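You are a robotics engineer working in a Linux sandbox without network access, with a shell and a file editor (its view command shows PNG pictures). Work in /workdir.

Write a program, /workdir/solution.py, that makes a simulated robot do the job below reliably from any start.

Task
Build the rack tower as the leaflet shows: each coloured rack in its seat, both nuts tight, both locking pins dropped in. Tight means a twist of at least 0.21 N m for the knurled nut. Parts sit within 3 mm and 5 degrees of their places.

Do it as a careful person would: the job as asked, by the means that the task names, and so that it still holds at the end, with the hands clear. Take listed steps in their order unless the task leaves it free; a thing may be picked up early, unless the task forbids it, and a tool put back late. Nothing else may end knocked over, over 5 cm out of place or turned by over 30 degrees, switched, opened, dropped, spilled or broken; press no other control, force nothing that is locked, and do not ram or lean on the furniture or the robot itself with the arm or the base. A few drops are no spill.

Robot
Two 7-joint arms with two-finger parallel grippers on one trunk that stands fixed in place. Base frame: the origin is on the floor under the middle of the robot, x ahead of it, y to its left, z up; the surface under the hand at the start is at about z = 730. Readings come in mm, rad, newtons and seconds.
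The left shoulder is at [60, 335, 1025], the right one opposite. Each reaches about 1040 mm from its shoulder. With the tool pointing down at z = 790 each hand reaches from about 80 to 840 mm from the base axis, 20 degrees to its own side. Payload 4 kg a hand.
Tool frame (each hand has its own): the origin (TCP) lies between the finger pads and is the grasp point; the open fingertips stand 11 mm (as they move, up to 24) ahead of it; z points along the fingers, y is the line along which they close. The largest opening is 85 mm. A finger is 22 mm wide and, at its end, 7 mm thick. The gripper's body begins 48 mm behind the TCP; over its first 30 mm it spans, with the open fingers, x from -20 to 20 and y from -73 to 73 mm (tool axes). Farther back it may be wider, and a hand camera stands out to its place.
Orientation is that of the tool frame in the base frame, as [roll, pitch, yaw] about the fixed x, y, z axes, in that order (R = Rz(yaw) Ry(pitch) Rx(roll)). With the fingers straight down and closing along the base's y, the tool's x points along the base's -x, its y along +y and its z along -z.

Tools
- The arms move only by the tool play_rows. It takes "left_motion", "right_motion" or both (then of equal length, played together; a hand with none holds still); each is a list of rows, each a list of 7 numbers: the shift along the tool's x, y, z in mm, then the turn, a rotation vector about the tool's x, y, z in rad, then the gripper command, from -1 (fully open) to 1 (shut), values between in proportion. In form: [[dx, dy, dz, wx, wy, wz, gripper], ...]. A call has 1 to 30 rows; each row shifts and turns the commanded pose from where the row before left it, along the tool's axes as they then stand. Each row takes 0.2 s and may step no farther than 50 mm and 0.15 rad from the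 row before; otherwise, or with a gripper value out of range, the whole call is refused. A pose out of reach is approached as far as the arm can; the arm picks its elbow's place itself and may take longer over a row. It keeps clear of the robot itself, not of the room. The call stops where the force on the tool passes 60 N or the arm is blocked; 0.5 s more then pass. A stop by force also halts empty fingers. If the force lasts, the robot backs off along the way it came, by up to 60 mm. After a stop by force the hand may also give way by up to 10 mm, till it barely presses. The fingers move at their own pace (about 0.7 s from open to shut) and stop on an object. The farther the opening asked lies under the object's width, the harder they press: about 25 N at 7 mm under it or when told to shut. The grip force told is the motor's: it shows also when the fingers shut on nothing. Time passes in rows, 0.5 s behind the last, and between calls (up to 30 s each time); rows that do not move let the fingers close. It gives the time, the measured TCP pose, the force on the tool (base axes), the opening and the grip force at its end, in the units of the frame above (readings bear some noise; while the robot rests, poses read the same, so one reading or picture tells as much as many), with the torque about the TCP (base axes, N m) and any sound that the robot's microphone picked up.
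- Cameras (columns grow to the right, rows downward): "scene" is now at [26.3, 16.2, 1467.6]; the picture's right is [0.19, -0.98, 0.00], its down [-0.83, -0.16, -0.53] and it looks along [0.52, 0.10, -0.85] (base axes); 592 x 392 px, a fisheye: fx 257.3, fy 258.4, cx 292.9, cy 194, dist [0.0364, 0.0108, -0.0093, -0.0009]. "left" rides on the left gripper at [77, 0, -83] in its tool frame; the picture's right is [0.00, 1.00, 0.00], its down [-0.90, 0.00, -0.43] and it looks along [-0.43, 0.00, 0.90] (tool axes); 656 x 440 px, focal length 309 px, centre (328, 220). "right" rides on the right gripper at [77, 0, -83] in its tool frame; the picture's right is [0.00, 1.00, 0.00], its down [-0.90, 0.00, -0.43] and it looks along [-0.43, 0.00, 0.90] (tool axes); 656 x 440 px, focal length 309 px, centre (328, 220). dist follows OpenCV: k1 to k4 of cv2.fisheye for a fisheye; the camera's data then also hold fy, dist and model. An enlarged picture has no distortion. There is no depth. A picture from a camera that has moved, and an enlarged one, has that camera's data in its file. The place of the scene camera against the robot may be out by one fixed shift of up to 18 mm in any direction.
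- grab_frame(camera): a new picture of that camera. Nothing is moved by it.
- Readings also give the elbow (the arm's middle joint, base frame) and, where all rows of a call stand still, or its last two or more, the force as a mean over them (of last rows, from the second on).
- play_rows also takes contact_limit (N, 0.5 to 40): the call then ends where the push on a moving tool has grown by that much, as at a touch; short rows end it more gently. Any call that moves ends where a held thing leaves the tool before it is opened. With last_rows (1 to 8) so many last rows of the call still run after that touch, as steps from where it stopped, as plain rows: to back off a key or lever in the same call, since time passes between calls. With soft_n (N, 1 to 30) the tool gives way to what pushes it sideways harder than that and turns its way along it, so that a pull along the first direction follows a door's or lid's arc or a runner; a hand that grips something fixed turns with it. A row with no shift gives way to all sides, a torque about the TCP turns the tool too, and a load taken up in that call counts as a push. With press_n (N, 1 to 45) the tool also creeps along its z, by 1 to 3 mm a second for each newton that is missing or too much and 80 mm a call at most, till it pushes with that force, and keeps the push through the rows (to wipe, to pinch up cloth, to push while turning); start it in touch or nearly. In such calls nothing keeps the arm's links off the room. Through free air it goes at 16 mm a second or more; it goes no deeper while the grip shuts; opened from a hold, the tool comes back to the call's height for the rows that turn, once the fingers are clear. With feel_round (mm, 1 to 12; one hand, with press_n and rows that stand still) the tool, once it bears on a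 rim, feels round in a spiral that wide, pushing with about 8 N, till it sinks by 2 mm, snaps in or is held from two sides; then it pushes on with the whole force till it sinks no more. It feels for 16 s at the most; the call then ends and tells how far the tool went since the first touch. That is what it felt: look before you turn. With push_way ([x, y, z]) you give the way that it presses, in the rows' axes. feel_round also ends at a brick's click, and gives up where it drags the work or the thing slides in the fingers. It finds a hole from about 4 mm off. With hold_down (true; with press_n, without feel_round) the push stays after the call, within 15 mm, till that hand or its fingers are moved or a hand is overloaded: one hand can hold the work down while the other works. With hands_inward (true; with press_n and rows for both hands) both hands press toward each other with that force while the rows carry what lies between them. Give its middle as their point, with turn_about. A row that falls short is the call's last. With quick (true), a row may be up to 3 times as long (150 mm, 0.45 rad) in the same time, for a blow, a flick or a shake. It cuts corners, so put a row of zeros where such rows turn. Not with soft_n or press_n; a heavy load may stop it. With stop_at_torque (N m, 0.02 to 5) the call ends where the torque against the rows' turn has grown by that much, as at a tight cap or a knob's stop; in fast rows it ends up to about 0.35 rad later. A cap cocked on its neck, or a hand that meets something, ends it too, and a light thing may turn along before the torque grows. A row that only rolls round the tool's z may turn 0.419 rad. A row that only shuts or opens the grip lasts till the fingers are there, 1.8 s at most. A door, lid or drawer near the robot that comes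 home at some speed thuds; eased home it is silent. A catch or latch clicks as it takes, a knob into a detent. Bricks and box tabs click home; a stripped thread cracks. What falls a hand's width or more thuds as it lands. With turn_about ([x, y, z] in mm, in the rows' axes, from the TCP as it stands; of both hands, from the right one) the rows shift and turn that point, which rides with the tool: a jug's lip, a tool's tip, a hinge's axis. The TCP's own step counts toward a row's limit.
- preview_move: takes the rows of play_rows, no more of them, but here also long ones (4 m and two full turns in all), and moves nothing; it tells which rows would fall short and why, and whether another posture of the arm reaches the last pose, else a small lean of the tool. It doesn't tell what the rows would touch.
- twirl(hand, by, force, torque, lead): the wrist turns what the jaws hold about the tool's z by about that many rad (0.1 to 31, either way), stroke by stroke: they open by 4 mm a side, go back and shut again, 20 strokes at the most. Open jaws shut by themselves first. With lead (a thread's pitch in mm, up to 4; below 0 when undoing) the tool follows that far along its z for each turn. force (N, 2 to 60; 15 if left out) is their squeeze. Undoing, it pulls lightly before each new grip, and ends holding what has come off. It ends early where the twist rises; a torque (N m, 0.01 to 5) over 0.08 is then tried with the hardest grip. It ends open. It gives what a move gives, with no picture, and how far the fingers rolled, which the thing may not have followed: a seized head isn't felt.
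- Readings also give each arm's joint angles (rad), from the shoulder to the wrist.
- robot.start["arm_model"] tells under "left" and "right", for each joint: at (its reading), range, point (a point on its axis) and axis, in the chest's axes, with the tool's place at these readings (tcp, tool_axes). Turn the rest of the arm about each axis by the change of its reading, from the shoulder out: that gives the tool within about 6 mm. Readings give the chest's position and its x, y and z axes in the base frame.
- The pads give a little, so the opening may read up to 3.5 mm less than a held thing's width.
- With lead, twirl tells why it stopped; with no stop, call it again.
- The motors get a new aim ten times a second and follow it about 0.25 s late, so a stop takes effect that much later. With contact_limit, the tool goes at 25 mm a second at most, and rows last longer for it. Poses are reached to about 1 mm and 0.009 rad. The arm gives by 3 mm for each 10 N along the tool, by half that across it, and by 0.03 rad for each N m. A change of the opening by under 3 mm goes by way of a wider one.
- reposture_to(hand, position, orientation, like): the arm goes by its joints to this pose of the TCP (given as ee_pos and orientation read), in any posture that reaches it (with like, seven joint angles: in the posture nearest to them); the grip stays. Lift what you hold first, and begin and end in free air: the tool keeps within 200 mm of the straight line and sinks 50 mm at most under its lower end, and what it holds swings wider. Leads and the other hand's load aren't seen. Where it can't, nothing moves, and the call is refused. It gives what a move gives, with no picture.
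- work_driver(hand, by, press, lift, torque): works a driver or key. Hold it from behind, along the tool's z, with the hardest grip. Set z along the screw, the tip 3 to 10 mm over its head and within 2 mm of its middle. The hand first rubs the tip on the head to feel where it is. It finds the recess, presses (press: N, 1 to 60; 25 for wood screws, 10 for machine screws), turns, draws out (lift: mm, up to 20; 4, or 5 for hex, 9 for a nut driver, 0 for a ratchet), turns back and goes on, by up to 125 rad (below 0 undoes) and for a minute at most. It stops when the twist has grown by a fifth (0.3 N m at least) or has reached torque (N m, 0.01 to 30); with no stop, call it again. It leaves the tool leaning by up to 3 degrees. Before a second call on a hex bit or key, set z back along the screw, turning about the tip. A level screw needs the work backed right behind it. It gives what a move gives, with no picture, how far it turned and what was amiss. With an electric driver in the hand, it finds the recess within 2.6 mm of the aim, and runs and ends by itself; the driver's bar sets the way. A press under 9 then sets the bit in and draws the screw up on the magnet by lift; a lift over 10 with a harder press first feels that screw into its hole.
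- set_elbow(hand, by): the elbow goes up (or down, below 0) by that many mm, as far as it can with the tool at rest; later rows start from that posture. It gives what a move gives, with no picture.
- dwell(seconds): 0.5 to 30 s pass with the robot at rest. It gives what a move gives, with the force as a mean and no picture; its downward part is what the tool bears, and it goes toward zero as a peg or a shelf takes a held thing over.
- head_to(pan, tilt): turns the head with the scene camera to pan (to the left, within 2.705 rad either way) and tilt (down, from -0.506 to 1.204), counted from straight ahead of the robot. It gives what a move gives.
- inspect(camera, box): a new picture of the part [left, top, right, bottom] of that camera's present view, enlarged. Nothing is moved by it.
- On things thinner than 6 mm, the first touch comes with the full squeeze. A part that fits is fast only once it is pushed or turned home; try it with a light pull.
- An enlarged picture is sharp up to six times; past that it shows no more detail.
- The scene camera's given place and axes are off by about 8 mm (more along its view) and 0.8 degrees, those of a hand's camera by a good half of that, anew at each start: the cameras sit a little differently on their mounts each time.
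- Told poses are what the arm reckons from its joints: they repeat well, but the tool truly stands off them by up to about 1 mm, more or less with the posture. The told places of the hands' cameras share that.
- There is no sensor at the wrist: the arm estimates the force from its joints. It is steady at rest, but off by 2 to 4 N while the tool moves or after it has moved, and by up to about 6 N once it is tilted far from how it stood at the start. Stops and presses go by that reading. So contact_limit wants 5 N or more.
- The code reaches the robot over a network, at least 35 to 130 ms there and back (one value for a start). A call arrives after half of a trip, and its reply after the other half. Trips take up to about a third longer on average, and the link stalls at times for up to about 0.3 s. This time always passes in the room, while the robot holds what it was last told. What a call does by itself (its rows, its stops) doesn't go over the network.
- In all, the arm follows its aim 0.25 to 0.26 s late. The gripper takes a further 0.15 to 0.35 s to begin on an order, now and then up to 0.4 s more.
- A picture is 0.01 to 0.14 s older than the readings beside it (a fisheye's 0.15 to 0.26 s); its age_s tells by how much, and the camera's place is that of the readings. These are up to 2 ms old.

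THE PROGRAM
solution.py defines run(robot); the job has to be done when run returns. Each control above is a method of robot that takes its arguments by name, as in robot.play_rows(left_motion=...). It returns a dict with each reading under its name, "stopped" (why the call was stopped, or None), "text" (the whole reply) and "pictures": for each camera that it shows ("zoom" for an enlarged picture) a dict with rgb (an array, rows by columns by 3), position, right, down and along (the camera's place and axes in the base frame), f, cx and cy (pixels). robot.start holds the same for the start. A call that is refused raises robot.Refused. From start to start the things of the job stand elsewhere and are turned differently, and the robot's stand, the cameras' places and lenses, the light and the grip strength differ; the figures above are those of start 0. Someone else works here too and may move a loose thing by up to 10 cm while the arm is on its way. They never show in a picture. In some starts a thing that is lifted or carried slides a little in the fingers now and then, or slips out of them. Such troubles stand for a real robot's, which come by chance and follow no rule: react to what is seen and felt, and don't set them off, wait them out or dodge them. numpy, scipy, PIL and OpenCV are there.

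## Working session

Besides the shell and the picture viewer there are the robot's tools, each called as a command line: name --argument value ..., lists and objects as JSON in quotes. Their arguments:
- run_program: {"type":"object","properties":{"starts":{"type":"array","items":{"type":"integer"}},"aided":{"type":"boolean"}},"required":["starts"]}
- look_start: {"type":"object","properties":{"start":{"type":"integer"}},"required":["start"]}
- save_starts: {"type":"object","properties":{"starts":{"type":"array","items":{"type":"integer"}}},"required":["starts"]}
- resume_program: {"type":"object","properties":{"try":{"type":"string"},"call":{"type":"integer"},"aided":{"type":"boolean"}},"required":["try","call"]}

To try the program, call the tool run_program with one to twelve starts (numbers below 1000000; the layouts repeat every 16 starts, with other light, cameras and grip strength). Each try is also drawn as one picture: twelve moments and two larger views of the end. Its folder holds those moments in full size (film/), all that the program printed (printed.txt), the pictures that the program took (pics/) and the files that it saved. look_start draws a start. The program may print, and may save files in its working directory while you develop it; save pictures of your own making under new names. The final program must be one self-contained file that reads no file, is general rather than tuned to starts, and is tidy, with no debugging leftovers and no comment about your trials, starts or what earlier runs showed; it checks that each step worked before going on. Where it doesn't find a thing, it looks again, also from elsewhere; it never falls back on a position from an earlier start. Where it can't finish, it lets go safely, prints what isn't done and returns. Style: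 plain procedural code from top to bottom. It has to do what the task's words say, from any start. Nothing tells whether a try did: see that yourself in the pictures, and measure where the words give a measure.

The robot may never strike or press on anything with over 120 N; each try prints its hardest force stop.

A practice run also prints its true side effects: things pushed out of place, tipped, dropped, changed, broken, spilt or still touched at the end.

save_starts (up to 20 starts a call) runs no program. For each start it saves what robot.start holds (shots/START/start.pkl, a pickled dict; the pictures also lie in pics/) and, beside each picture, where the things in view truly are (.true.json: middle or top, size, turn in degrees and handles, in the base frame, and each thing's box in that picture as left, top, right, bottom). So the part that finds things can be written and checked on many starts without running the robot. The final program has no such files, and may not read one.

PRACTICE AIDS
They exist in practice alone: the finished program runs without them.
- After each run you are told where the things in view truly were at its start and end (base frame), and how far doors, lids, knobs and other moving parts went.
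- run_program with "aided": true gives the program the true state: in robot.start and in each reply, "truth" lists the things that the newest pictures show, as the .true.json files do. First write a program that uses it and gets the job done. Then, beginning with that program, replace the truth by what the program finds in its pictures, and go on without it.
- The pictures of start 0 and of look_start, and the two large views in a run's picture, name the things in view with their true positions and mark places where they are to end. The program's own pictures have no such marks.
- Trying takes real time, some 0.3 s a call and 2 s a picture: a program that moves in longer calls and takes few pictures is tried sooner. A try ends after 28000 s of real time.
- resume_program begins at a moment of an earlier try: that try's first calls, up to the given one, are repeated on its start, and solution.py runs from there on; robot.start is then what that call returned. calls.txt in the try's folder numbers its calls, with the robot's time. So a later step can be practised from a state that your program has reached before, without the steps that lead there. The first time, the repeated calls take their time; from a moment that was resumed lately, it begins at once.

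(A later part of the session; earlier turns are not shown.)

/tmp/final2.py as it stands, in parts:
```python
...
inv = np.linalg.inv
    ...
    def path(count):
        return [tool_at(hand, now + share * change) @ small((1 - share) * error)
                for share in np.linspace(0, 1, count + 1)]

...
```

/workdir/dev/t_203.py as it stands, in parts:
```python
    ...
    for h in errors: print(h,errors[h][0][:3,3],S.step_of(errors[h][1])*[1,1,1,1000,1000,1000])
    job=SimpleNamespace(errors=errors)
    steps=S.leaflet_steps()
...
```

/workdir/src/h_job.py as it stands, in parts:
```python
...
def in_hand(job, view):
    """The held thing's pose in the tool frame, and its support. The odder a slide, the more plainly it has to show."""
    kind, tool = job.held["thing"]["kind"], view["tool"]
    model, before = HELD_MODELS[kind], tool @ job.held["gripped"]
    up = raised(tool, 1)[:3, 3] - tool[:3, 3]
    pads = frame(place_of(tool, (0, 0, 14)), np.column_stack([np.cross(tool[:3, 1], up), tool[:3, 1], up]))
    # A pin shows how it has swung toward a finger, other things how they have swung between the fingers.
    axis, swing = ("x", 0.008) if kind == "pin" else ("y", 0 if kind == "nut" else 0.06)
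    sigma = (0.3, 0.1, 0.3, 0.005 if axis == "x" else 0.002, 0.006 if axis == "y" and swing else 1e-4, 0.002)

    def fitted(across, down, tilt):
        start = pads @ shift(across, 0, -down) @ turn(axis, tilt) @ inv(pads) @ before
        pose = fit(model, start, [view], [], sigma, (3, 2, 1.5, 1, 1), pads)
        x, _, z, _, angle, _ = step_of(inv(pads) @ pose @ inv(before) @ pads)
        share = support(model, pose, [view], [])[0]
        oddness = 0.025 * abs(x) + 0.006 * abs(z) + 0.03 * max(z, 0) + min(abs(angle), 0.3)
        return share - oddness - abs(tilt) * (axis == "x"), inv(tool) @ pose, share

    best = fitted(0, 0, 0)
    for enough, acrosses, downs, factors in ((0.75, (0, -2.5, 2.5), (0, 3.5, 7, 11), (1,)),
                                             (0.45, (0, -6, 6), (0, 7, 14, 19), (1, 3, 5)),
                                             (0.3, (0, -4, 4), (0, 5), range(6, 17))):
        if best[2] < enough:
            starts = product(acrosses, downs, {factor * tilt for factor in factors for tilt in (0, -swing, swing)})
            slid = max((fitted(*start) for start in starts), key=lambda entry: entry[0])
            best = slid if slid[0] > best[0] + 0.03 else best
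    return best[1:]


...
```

View /tmp/p203b.png

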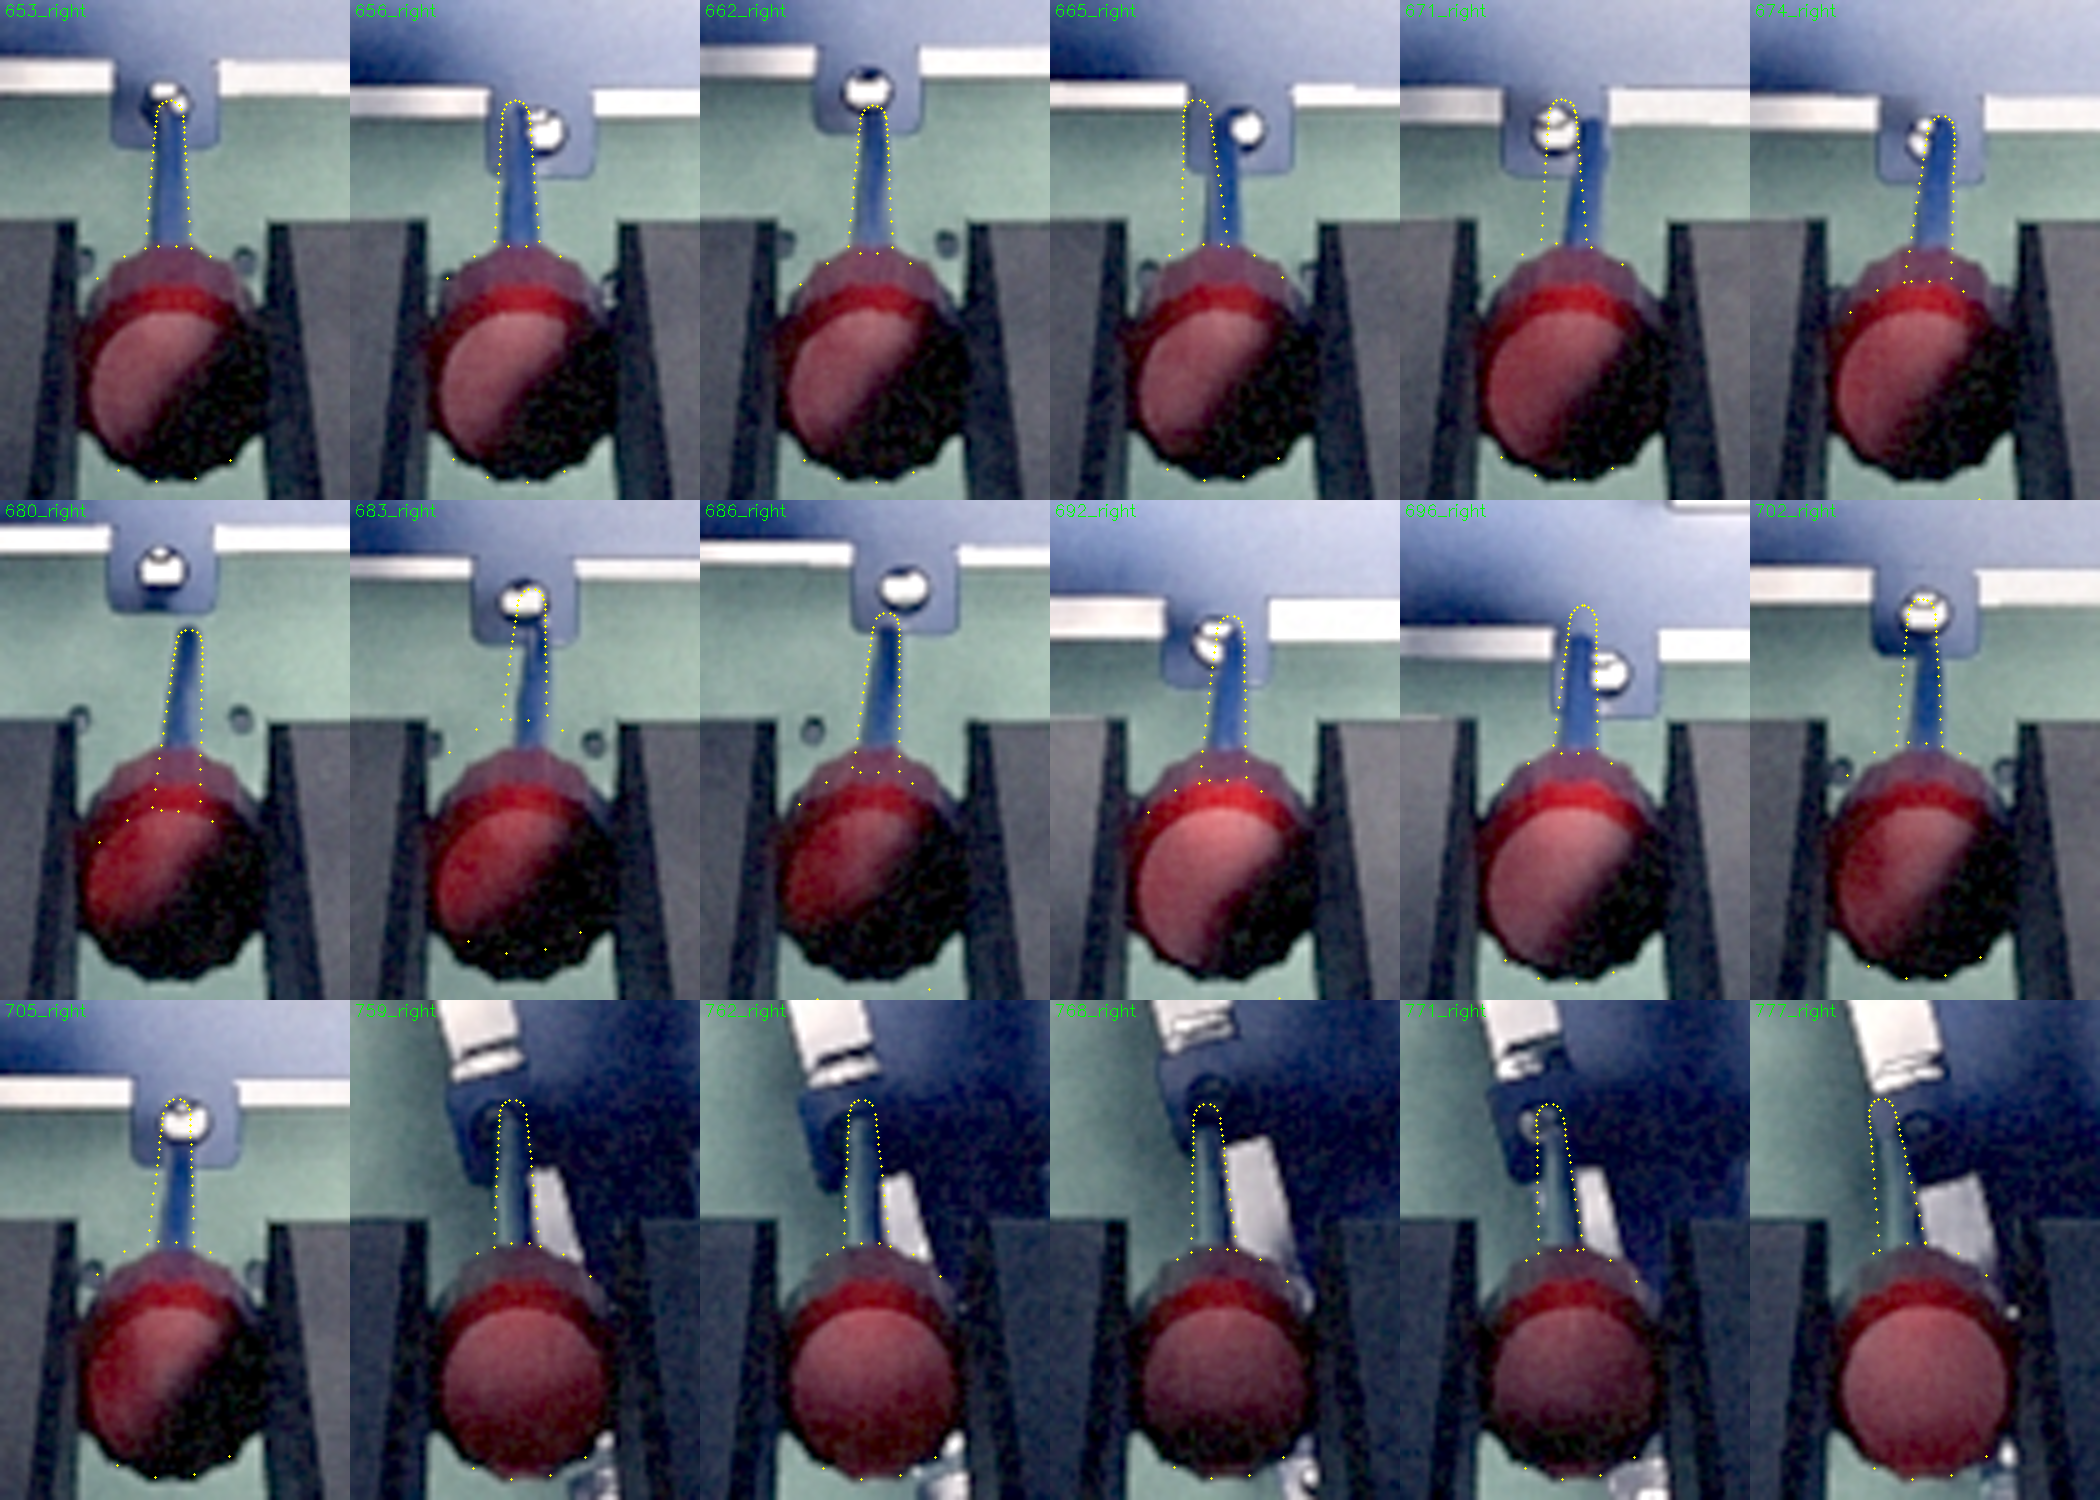

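save_starts --starts '[200,201,202,204,205]'

```text
shots/200: start.pkl, pics/000_scene.true.json, pics/000_right.true.json, pics/000_left.true.json
shots/201: start.pkl, pics/000_scene.true.json, pics/000_right.true.json, pics/000_left.true.json
shots/202: start.pkl, pics/000_scene.true.json, pics/000_right.true.json, pics/000_left.true.json
shots/204: start.pkl, pics/000_scene.true.json, pics/000_right.true.json, pics/000_left.true.json
shots/205: start.pkl, pics/000_scene.true.json, pics/000_right.true.json, pics/000_left.true.json
```

```bash
cd /workdir; python3 - <<'E'
p='src/h_job.py'; s=open(p).read()
old=s[s.index('    # A pin shows how it has swung'):s.index('    def fitted(across')]
new='''    # A pin that was jolted may lean toward a finger; most other things may swing between the fingers.
    axis, swing = ("x", 0.01 * job.jolted) if kind == "pin" else ("y", 0.06 * (kind != "nut"))
    sigma = (0.3, 0.1, 0.3, 0.005 if kind == "pin" else 0.002, 1e-4 if kind in ("pin", "nut") else 0.006, 0.002)

'''
s=s.replace(old,new)
s=s.replace('''return share - oddness - abs(tilt) * (axis == "x"), inv(tool) @ pose, share''','''return share - oddness - 3 * abs(tilt) * (kind == "pin"), inv(tool) @ pose, share''')
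open(p,'w').write(s)
E
python3 dev/mk.py final; cp solution.py /tmp/final2.py; sed -i 's/job=SimpleNamespace(errors=errors)$/job=SimpleNamespace(errors=errors,jolted=True)/' dev/t_203.py; SOL=/tmp/final2.py python3 dev/t_203.py | cut -c1-60,90-200; diff /tmp/final1.py solution.py
python3 - <<'E'
import cv2, numpy as np, glob, os
for r in (200,202):
    d=f'/workdir/runs/024_start{r}/pics/'
    names=sorted((os.path.basename(f)[:-4] for f in glob.glob(d+'*.png')),key=lambda n:int(n.split('_')[0]))[23:]
    print(r,len(names))
    ims=[]
    for n in names:
        im=cv2.resize(cv2.imread(d+n+'.png'),(180,121),interpolation=cv2.INTER_AREA)
        cv2.putText(im,n,(2,12),0,0.42,(0,255,255),1)
        ims.append(im)
    while len(ims)%11: ims.append(ims[0]*0)
    cv2.imwrite(f'/tmp/p{r}.png',np.vstack([np.hstack(ims[i:i+11]) for i in range(0,len(ims),11)]))
E
```

```text
[620.58  30.86 738.  ] 0.07294852119570638
left [0.11 0.59 0.58] [-2.28  5.47  1.64 -1.73  1.1   1.69]
right [-0.09 -0.59  0.01] [-1.42 -4.2   3.49 -9.58 -6.44 -2.
653_right lean 24.0 tip in tool [-71.09   1.22 174.66] nominre 0.76 plate [0.38 0.07] tip-hole [ 0.09 -0.69 25.15]
656_right lean 24.5 tip in tool [-71.13   0.51 174.69] nominre 0.64 plate [0.35 0.07] tip-hole [ 5.46  5.04 23.25]
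662_right lean 23.2 tip in tool [-73.95   1.95 177.54] nominre 0.83 plate [0.53 0.24] tip-hole [-4.11 -1.11 20.81]
665_right lean 23.6 tip in tool [-70.99  -3.28 174.68] nominre 0.59 plate [ 0.38 -0.16] tip-hole [ 4.77  8.77 22.57]
671_right lean 25.4 tip in tool [-70.87  -0.21 174.65] nominre 0.45 plate [-0.06  0.01] tip-hole [ 5.68 -1.01 24.61]
674_right lean 25.4 tip in tool [-73.87   5.49 173.18] nominre 0.72 plate [0.34 0.18] tip-hole [ 3.53 -1.58 23.49]
680_right lean 22.0 tip in tool [-76.27   4.67 172.5 ] nominre 0.66 plate [0.37 0.12] tip-hole [-12.04  -4.62  23.77]
683_right lean 22.5 tip in tool [-68.86   3.74 175.54] nominre 0.46 plate [ 0.11 -0.14] tip-hole [ 2.76 -0.87 26.53]
686_right lean 22.0 tip in tool [-71.05   4.39 174.56] nominre 0.54 plate [ 0.27 -0.12] tip-hole [-2.62  3.79 23.4 ]
692_right lean 26.3 tip in tool [-73.65   3.29 173.28] nominre 0.53 plate [0.07 0.1 ] tip-hole [ 4.24 -2.64 24.46]
696_right lean 26.3 tip in tool [-75.92   3.68 180.  ] nominre 0.66 plate [ 0.11 -0.02] tip-hole [11.17  4.97 17.24]
702_right lean 24.5 tip in tool [-70.78   1.59 174.67] nominre 0.42 plate [0.22 0.25] tip-hole [ 2.    0.84 24.1 ]
705_right lean 24.0 tip in tool [-70.71   2.55 174.71] nominre 0.50 plate [ 0.35 -0.11] tip-hole [ 3.57  2.06 23.15]
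759_right lean 24.5 tip in tool [-71.35  -0.66 174.49] nominre 0.62 plate [-0.04  0.13] tip-hole [ 3.3   3.08 21.45]
762_right lean 24.4 tip in tool [-71.37  -0.8  174.5 ] nominre 0.55 plate [-0.04 -0.09] tip-hole [ 3.16  5.37 23.85]
768_right lean 23.5 tip in tool [-74.04  -1.81 177.36] nominre 0.63 plate [0.02 0.23] tip-hole [-1.83 -2.39 19.76]
771_right lean 23.8 tip in tool [-74.04  -3.19 177.32] nominre 0.55 plate [0.21 0.28] tip-hole [ 1.89  2.46 20.33]
777_right lean 25.6 tip in tool [-71.1   -7.42 174.33] nominre 0.52 plate [0.17 0.25] tip-hole [-6.64  8.07 24.23]
1719c1719,1721
<     tilts = (0,) if kind in ("pin", "nut") else (0, -0.06, 0.06)
---
>     # A pin that was jolted may lean toward a finger; most other things may swing between the fingers.
>     axis, swing = ("x", 0.01 * job.jolted) if kind == "pin" else ("y", 0.06 * (kind != "nut"))
>     sigma = (0.3, 0.1, 0.3, 0.005 if kind == "pin" else 0.002, 1e-4 if kind in ("pin", "nut") else 0.006, 0.002)
1722,1723c1724
<         start = pads @ small((across, 0, -down, 0, tilt, 0)) @ inv(pads) @ before
<         sigma = (0.3, 0.1, 0.3, 0.005 if kind == "pin" else 0.002, 0.006 if len(tilts) > 1 else 1e-4, 0.002)
---
>         start = pads @ shift(across, 0, -down) @ turn(axis, tilt) @ inv(pads) @ before
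1728c1729
<         return share - oddness, inv(tool) @ pose, share
---
>         return share - oddness - 3 * abs(tilt) * (kind == "pin"), inv(tool) @ pose, share
1735c1736
<             starts = product(acrosses, downs, {factor * tilt for factor in factors for tilt in tilts})
---
>             starts = product(acrosses, downs, {factor * tilt for factor in factors for tilt in (0, -swing, swing)})
1760,1762c1761,1764
<     pose = fit(model, guess, [view], others, (0.25, 0.25, 0.05, 1e-4, 1e-4, 1e-3 if carrier else 1e-4), (2, 1.5, 1))
<     seat = place_of(pose @ inv(meant), goal["pose"][:3, 3])
<     return shift(*(seat - goal["pose"][:3, 3])[:2])
---
>     sigma = (0.25, 0.25, 0.05, 1e-4, 1e-4, 1e-3 if carrier else 1e-4)
>     pose = best_fit(model, [guess, meant], [view], others, sigma, (2, 1.5, 1))[0]
>     seat = np.r_[goal["pose"][:2, 3], meant[2, 3]]
>     return shift(*(place_of(pose @ inv(meant), seat) - seat)[:2])
200 77
202 85
```

View /tmp/p200.png

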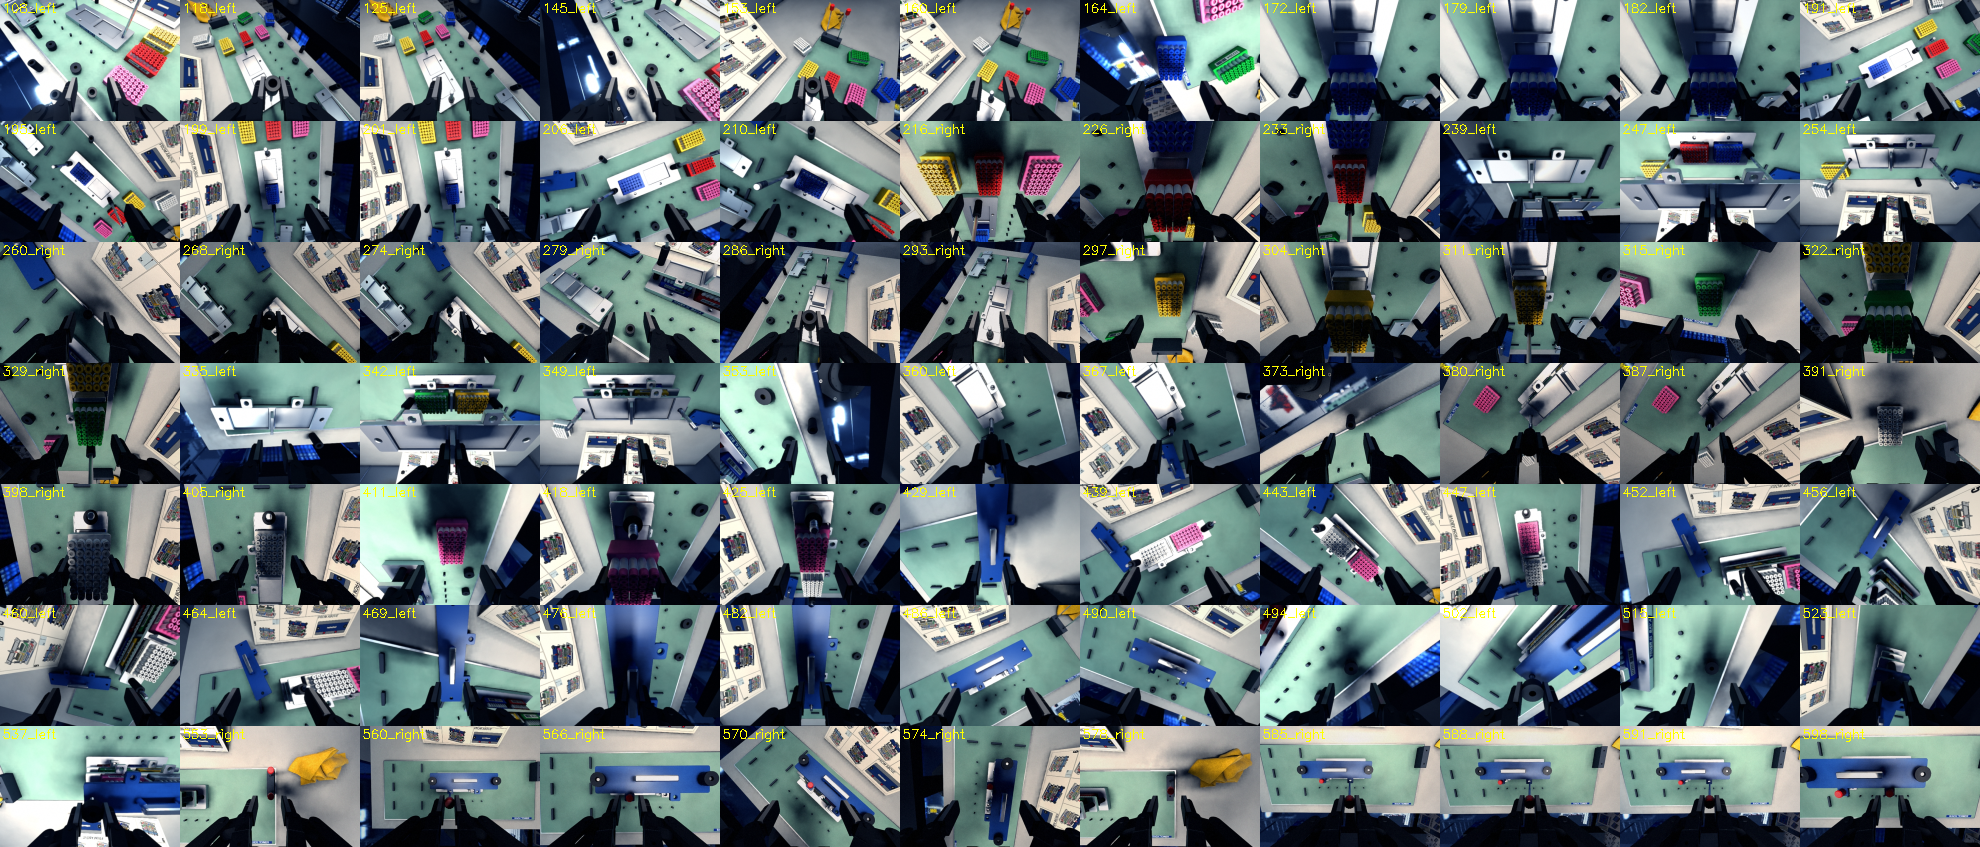

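View /tmp/p202.png

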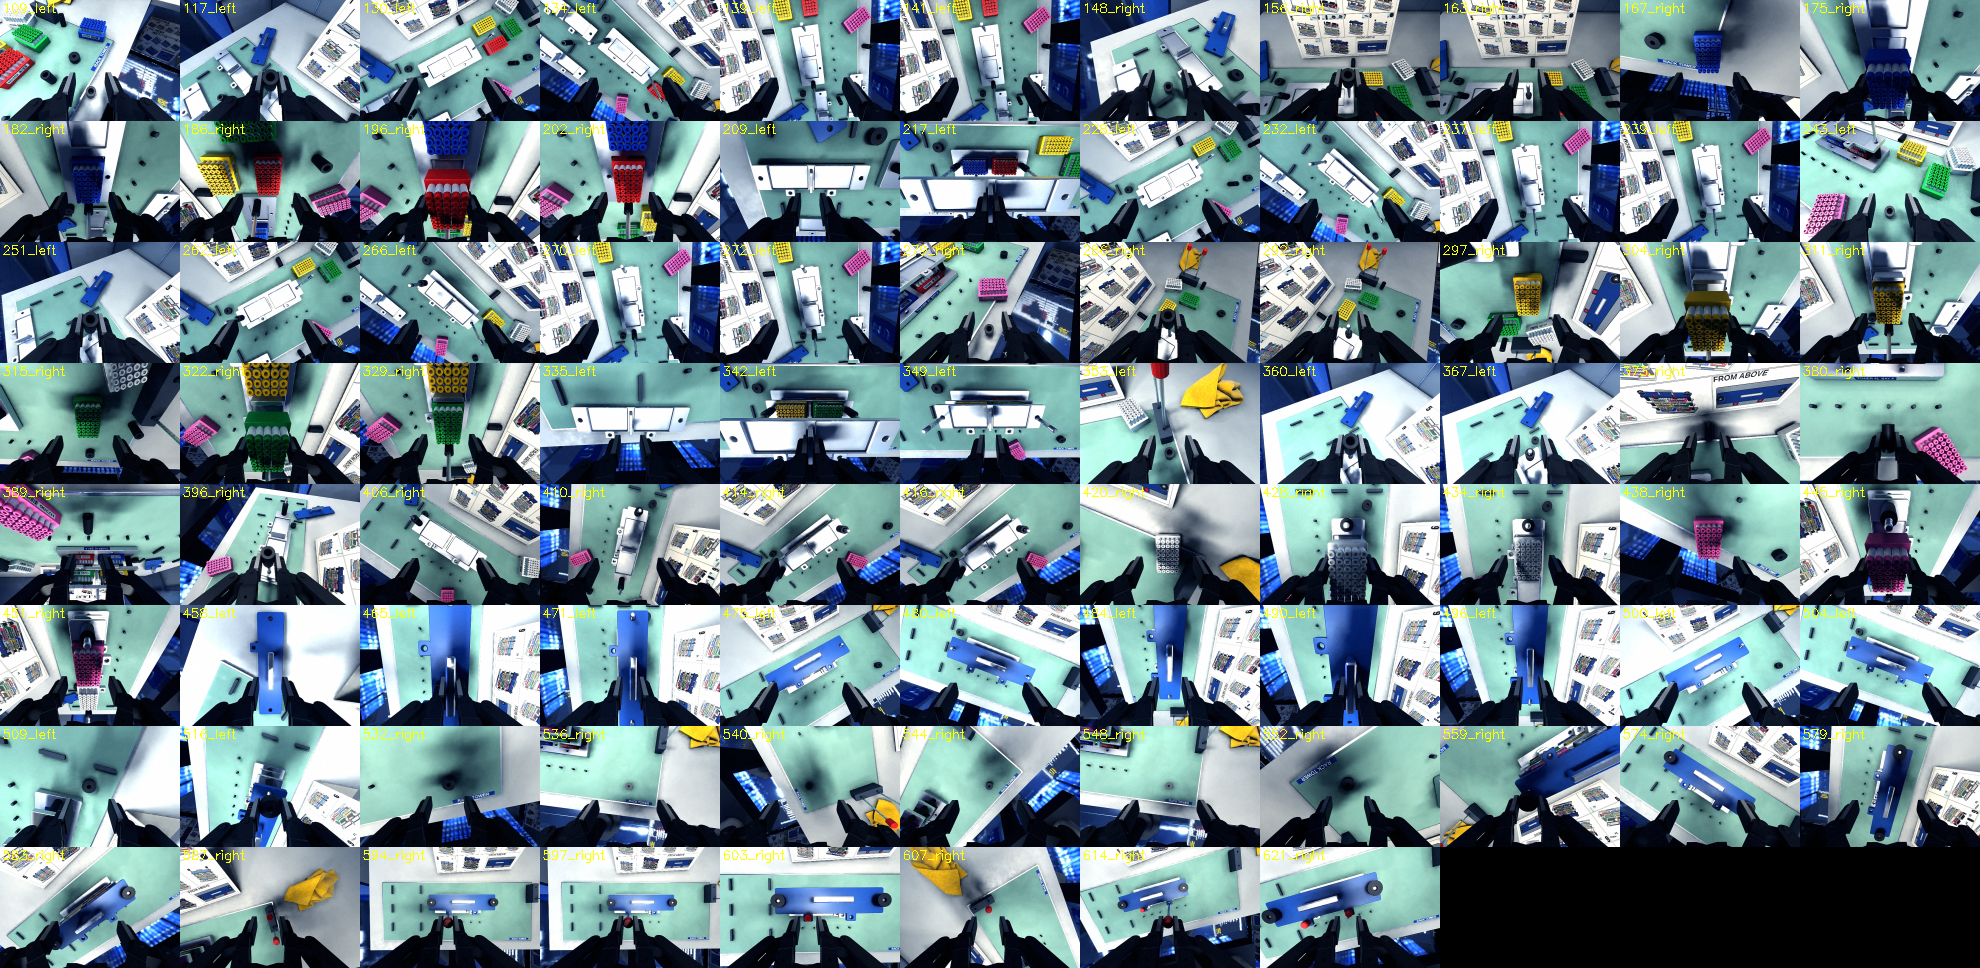

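```bash
cd /workdir; python3 dev/lint.py; md5sum solution.py /tmp/final2.py; awk 'length>120' solution.py | wc -l
```

```text
2022 lines
c4e265aef1048e7e1aaaf9888ed30ff7  solution.py
c4e265aef1048e7e1aaaf9888ed30ff7  /tmp/final2.py
0
```

run_program --starts '[203,206,207,208]'

```text
start 203: the program ran to its end; ended at 1681 s after 972 calls; force stops 0; side effects: tower nut on the floor; picture: runs/027_start203/film.png
truly, at the start (base frame, mm): blue half rack middle [403.0, -277.0, 759.0], turned 174.0 degrees; tower spacer middle [382.0, 334.0, 740.0], turned 90.0 degrees; red half rack middle [544.0, -191.0, 760.0], turned -91.0 degrees; tower spacer middle [728.0, -35.0, 759.0], turned 57.0 degrees; tower shelf middle [481.0, 320.0, 763.0], turned -90.0 degrees; yellow half rack middle [863.0, -333.0, 752.0], turned 25.0 degrees; tower spacer middle [444.0, 124.0, 759.0], turned -114.0 degrees; green half rack middle [568.0, -387.0, 760.0], turned 44.0 degrees; tower spacer middle [379.0, 32.0, 740.0], turned 98.0 degrees; tower shelf middle [586.0, 320.0, 763.0], turned -90.0 degrees; white half rack middle [430.0, -361.0, 760.0], turned -168.0 degrees; tower spacer middle [737.0, -163.0, 759.0], turned 70.0 degrees; pink half rack middle [398.0, -55.0, 758.0], turned -17.0 degrees; tower spacer middle [475.0, -269.0, 759.0], turned 66.0 degrees; tower top plate middle [739.0, 385.0, 762.0], turned -92.0 degrees; locking pin middle [644.0, -376.0, 831.0], turned -90.0 degrees
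truly, at the end (base frame, mm): blue half rack middle [621.0, 80.0, 770.0], turned 90.0 degrees; red half rack middle [620.0, -19.0, 770.0], turned -90.0 degrees; tower shelf middle [612.0, 30.0, 813.0], turned -90.0 degrees; yellow half rack middle [621.0, 81.0, 821.0], turned 90.0 degrees; green half rack middle [622.0, -19.0, 821.0], turned -90.0 degrees; tower shelf middle [611.0, 30.0, 864.0], turned -90.0 degrees; white half rack middle [620.0, 79.0, 872.0], turned 90.0 degrees; pink half rack middle [620.0, -19.0, 872.0], turned 90.0 degrees; tower top plate middle [612.0, 30.0, 918.0], turned -90.0 degrees; locking pin middle [644.0, -376.0, 831.0], turned -90.0 degrees; locking pin middle [704.0, -376.0, 831.0], turned -90.0 degrees; knurled nut middle [-120.0, 422.0, 9.0], turned -53.0 degrees; knurled nut middle [620.0, 142.0, 915.0], turned 61.0 degrees
Not done: nut, pin, pin

start 206: the program ran to its end; ended at 1164 s after 509 calls; force stops 0; side effects: none; picture: runs/027_start206/film.png
truly, at the start (base frame, mm): blue half rack middle [415.0, -8.0, 760.0], turned -97.0 degrees; tower spacer middle [732.0, 185.0, 759.0], turned 16.0 degrees; red half rack middle [590.0, -74.0, 760.0], turned 22.0 degrees; tower spacer middle [370.0, 327.0, 751.0], turned -156.0 degrees; tower shelf middle [462.0, 526.0, 763.0], turned 86.0 degrees; yellow half rack middle [789.0, -160.0, 755.0], turned 154.0 degrees; tower spacer middle [373.0, 260.0, 751.0], turned -103.0 degrees; green half rack middle [420.0, -200.0, 760.0], turned -107.0 degrees; tower spacer middle [702.0, 23.0, 759.0], turned -159.0 degrees; tower shelf middle [586.0, 470.0, 763.0], turned -90.0 degrees; white half rack middle [576.0, -193.0, 760.0], turned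 -53.0 degrees; tower spacer middle [779.0, -83.0, 740.0], turned -97.0 degrees; pink half rack middle [495.0, -20.0, 760.0], turned -90.0 degrees; tower spacer middle [421.0, 226.0, 759.0], turned -178.0 degrees; tower top plate middle [691.0, 470.0, 766.0], turned -90.0 degrees; locking pin middle [644.0, -226.0, 831.0], turned -90.0 degrees
truly, at the end (base frame, mm): blue half rack middle [620.0, 230.0, 770.0], turned -90.0 degrees; red half rack middle [619.0, 131.0, 770.0], turned -90.0 degrees; tower shelf middle [611.0, 180.0, 864.0], turned -90.0 degrees; yellow half rack middle [620.0, 230.0, 821.0], turned -90.0 degrees; green half rack middle [620.0, 130.0, 821.0], turned 90.0 degrees; tower shelf middle [612.0, 180.0, 813.0], turned -90.0 degrees; white half rack middle [620.0, 230.0, 872.0], turned -90.0 degrees; pink half rack middle [621.0, 130.0, 872.0], turned -90.0 degrees; tower top plate middle [611.0, 181.0, 918.0], turned -90.0 degrees; locking pin middle [582.0, 230.0, 835.0], turned -90.0 degrees; locking pin middle [583.0, 131.0, 835.0], turned -74.0 degrees; knurled nut middle [620.0, 292.0, 915.0], turned -115.0 degrees; knurled nut middle [620.0, 68.0, 915.0], turned -94.0 degrees
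The tower is built.

start 207: the program ran to its end; ended at 1076 s after 458 calls; force stops 0; side effects: none; picture: runs/027_start207/film.png
truly, at the start (base frame, mm): blue half rack middle [554.0, -133.0, 760.0], turned 28.0 degrees; red half rack middle [680.0, 89.0, 760.0], turned -81.0 degrees; tower spacer middle [329.0, 399.0, 751.0], turned -105.0 degrees; tower shelf middle [418.0, 433.0, 763.0], turned -87.0 degrees; yellow half rack middle [574.0, -9.0, 760.0], turned 157.0 degrees; tower spacer middle [723.0, -28.0, 740.0], turned 98.0 degrees; green half rack middle [393.0, -32.0, 760.0], turned -116.0 degrees; tower spacer middle [390.0, 82.0, 759.0], turned -97.0 degrees; tower shelf middle [536.0, 470.0, 763.0], turned -90.0 degrees; white half rack middle [673.0, -141.0, 760.0], turned -36.0 degrees; tower spacer middle [425.0, 225.0, 759.0], turned -140.0 degrees; pink half rack middle [453.0, -240.0, 760.0], turned -104.0 degrees; tower spacer middle [339.0, 112.0, 751.0], turned -1.0 degrees; tower top plate middle [641.0, 470.0, 766.0], turned -90.0 degrees; locking pin middle [594.0, -226.0, 831.0], turned -90.0 degrees; locking pin middle [654.0, -226.0, 831.0], turned -90.0 degrees
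truly, at the end (base frame, mm): blue half rack middle [571.0, 229.0, 770.0], turned 90.0 degrees; red half rack middle [570.0, 130.0, 770.0], turned -90.0 degrees; tower shelf middle [562.0, 180.0, 864.0], turned -90.0 degrees; yellow half rack middle [571.0, 230.0, 821.0], turned 90.0 degrees; green half rack middle [570.0, 130.0, 821.0], turned 90.0 degrees; tower shelf middle [562.0, 180.0, 813.0], turned -90.0 degrees; white half rack middle [571.0, 230.0, 872.0], turned 90.0 degrees; pink half rack middle [571.0, 131.0, 872.0], turned -90.0 degrees; tower top plate middle [562.0, 180.0, 918.0], turned -90.0 degrees; locking pin middle [532.0, 229.0, 835.0], turned -90.0 degrees; locking pin middle [533.0, 130.0, 835.0], turned -90.0 degrees; knurled nut middle [570.0, 68.0, 915.0], turned -49.0 degrees; knurled nut middle [570.0, 292.0, 915.0], turned -5.0 degrees
The tower is built.

start 208: the program ran to its end; ended at 1134 s after 504 calls; force stops 0; side effects: none; picture: runs/027_start208/film.png
truly, at the start (base frame, mm): blue half rack middle [728.0, -249.0, 756.0], turned -172.0 degrees; tower spacer middle [580.0, -94.0, 759.0], turned -138.0 degrees; red half rack middle [345.0, -109.0, 758.0], turned 65.0 degrees; tower spacer middle [389.0, 65.0, 759.0], turned 82.0 degrees; tower shelf middle [431.0, 370.0, 763.0], turned -90.0 degrees; yellow half rack middle [672.0, -137.0, 760.0], turned -167.0 degrees; tower spacer middle [315.0, 43.0, 751.0], turned -97.0 degrees; green half rack middle [468.0, -242.0, 760.0], turned 59.0 degrees; tower spacer middle [329.0, 304.0, 751.0], turned -10.0 degrees; tower shelf middle [536.0, 370.0, 763.0], turned -90.0 degrees; white half rack middle [602.0, -236.0, 760.0], turned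 -112.0 degrees; tower spacer middle [450.0, 50.0, 759.0], turned -32.0 degrees; pink half rack middle [540.0, -423.0, 752.0], turned -10.0 degrees; tower spacer middle [624.0, 237.0, 759.0], turned -40.0 degrees; tower top plate middle [676.0, 442.0, 766.0], turned 108.0 degrees; locking pin middle [594.0, -326.0, 831.0], turned -90.0 degrees
truly, at the end (base frame, mm): blue half rack middle [570.0, 130.0, 770.0], turned -90.0 degrees; red half rack middle [571.0, 30.0, 770.0], turned 90.0 degrees; tower shelf middle [561.0, 80.0, 864.0], turned -90.0 degrees; yellow half rack middle [569.0, 130.0, 821.0], turned -90.0 degrees; green half rack middle [569.0, 30.0, 821.0], turned 90.0 degrees; tower shelf middle [561.0, 80.0, 813.0], turned -90.0 degrees; white half rack middle [570.0, 130.0, 872.0], turned 90.0 degrees; pink half rack middle [570.0, 29.0, 872.0], turned -90.0 degrees; tower top plate middle [561.0, 79.0, 918.0], turned -90.0 degrees; locking pin middle [532.0, 130.0, 835.0], turned -89.0 degrees; locking pin middle [532.0, 30.0, 835.0], turned -90.0 degrees; knurled nut middle [570.0, -32.0, 915.0], turned 142.0 degrees; knurled nut middle [570.0, 192.0, 915.0], turned -113.0 degrees
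The tower is built.
```

```bash
cd /workdir; python3 - <<'E'
import cv2, numpy as np, glob, os
d='/workdir/runs/027_start203/pics/'
names=sorted((os.path.basename(f)[:-4] for f in glob.glob(d+'*.png')),key=lambda n:int(n.split('_')[0]))
names=[n for n in names if 500<int(n.split('_')[0])<720][:48]
ims=[]
for n in names:
    im=cv2.resize(cv2.imread(d+n+'.png'),(262,176),interpolation=cv2.INTER_AREA)
    im=(255*(im/255.)**0.7).astype(np.uint8)
    cv2.putText(im,n,(4,16),0,0.55,(0,255,255),1)
    ims.append(im)
while len(ims)%8: ims.append(ims[0]*0)
cv2.imwrite('/tmp/p203.png',np.vstack([np.hstack(ims[i:i+8]) for i in range(0,len(ims),8)]))
E
grep -n twirl runs/027_start203/calls.txt; grep -n twirl runs/024_start203/calls.txt
```

```text
630:630 1094.3 s twirl
631:631 1154.7 s twirl
632:632 1218.0 s twirl
513:513 889.7 s twirl
514:514 961.8 s twirl
515:515 1015.5 s twirl
565:565 1149.9 s twirl
566:566 1210.6 s twirl
567:567 1265.0 s twirl
```

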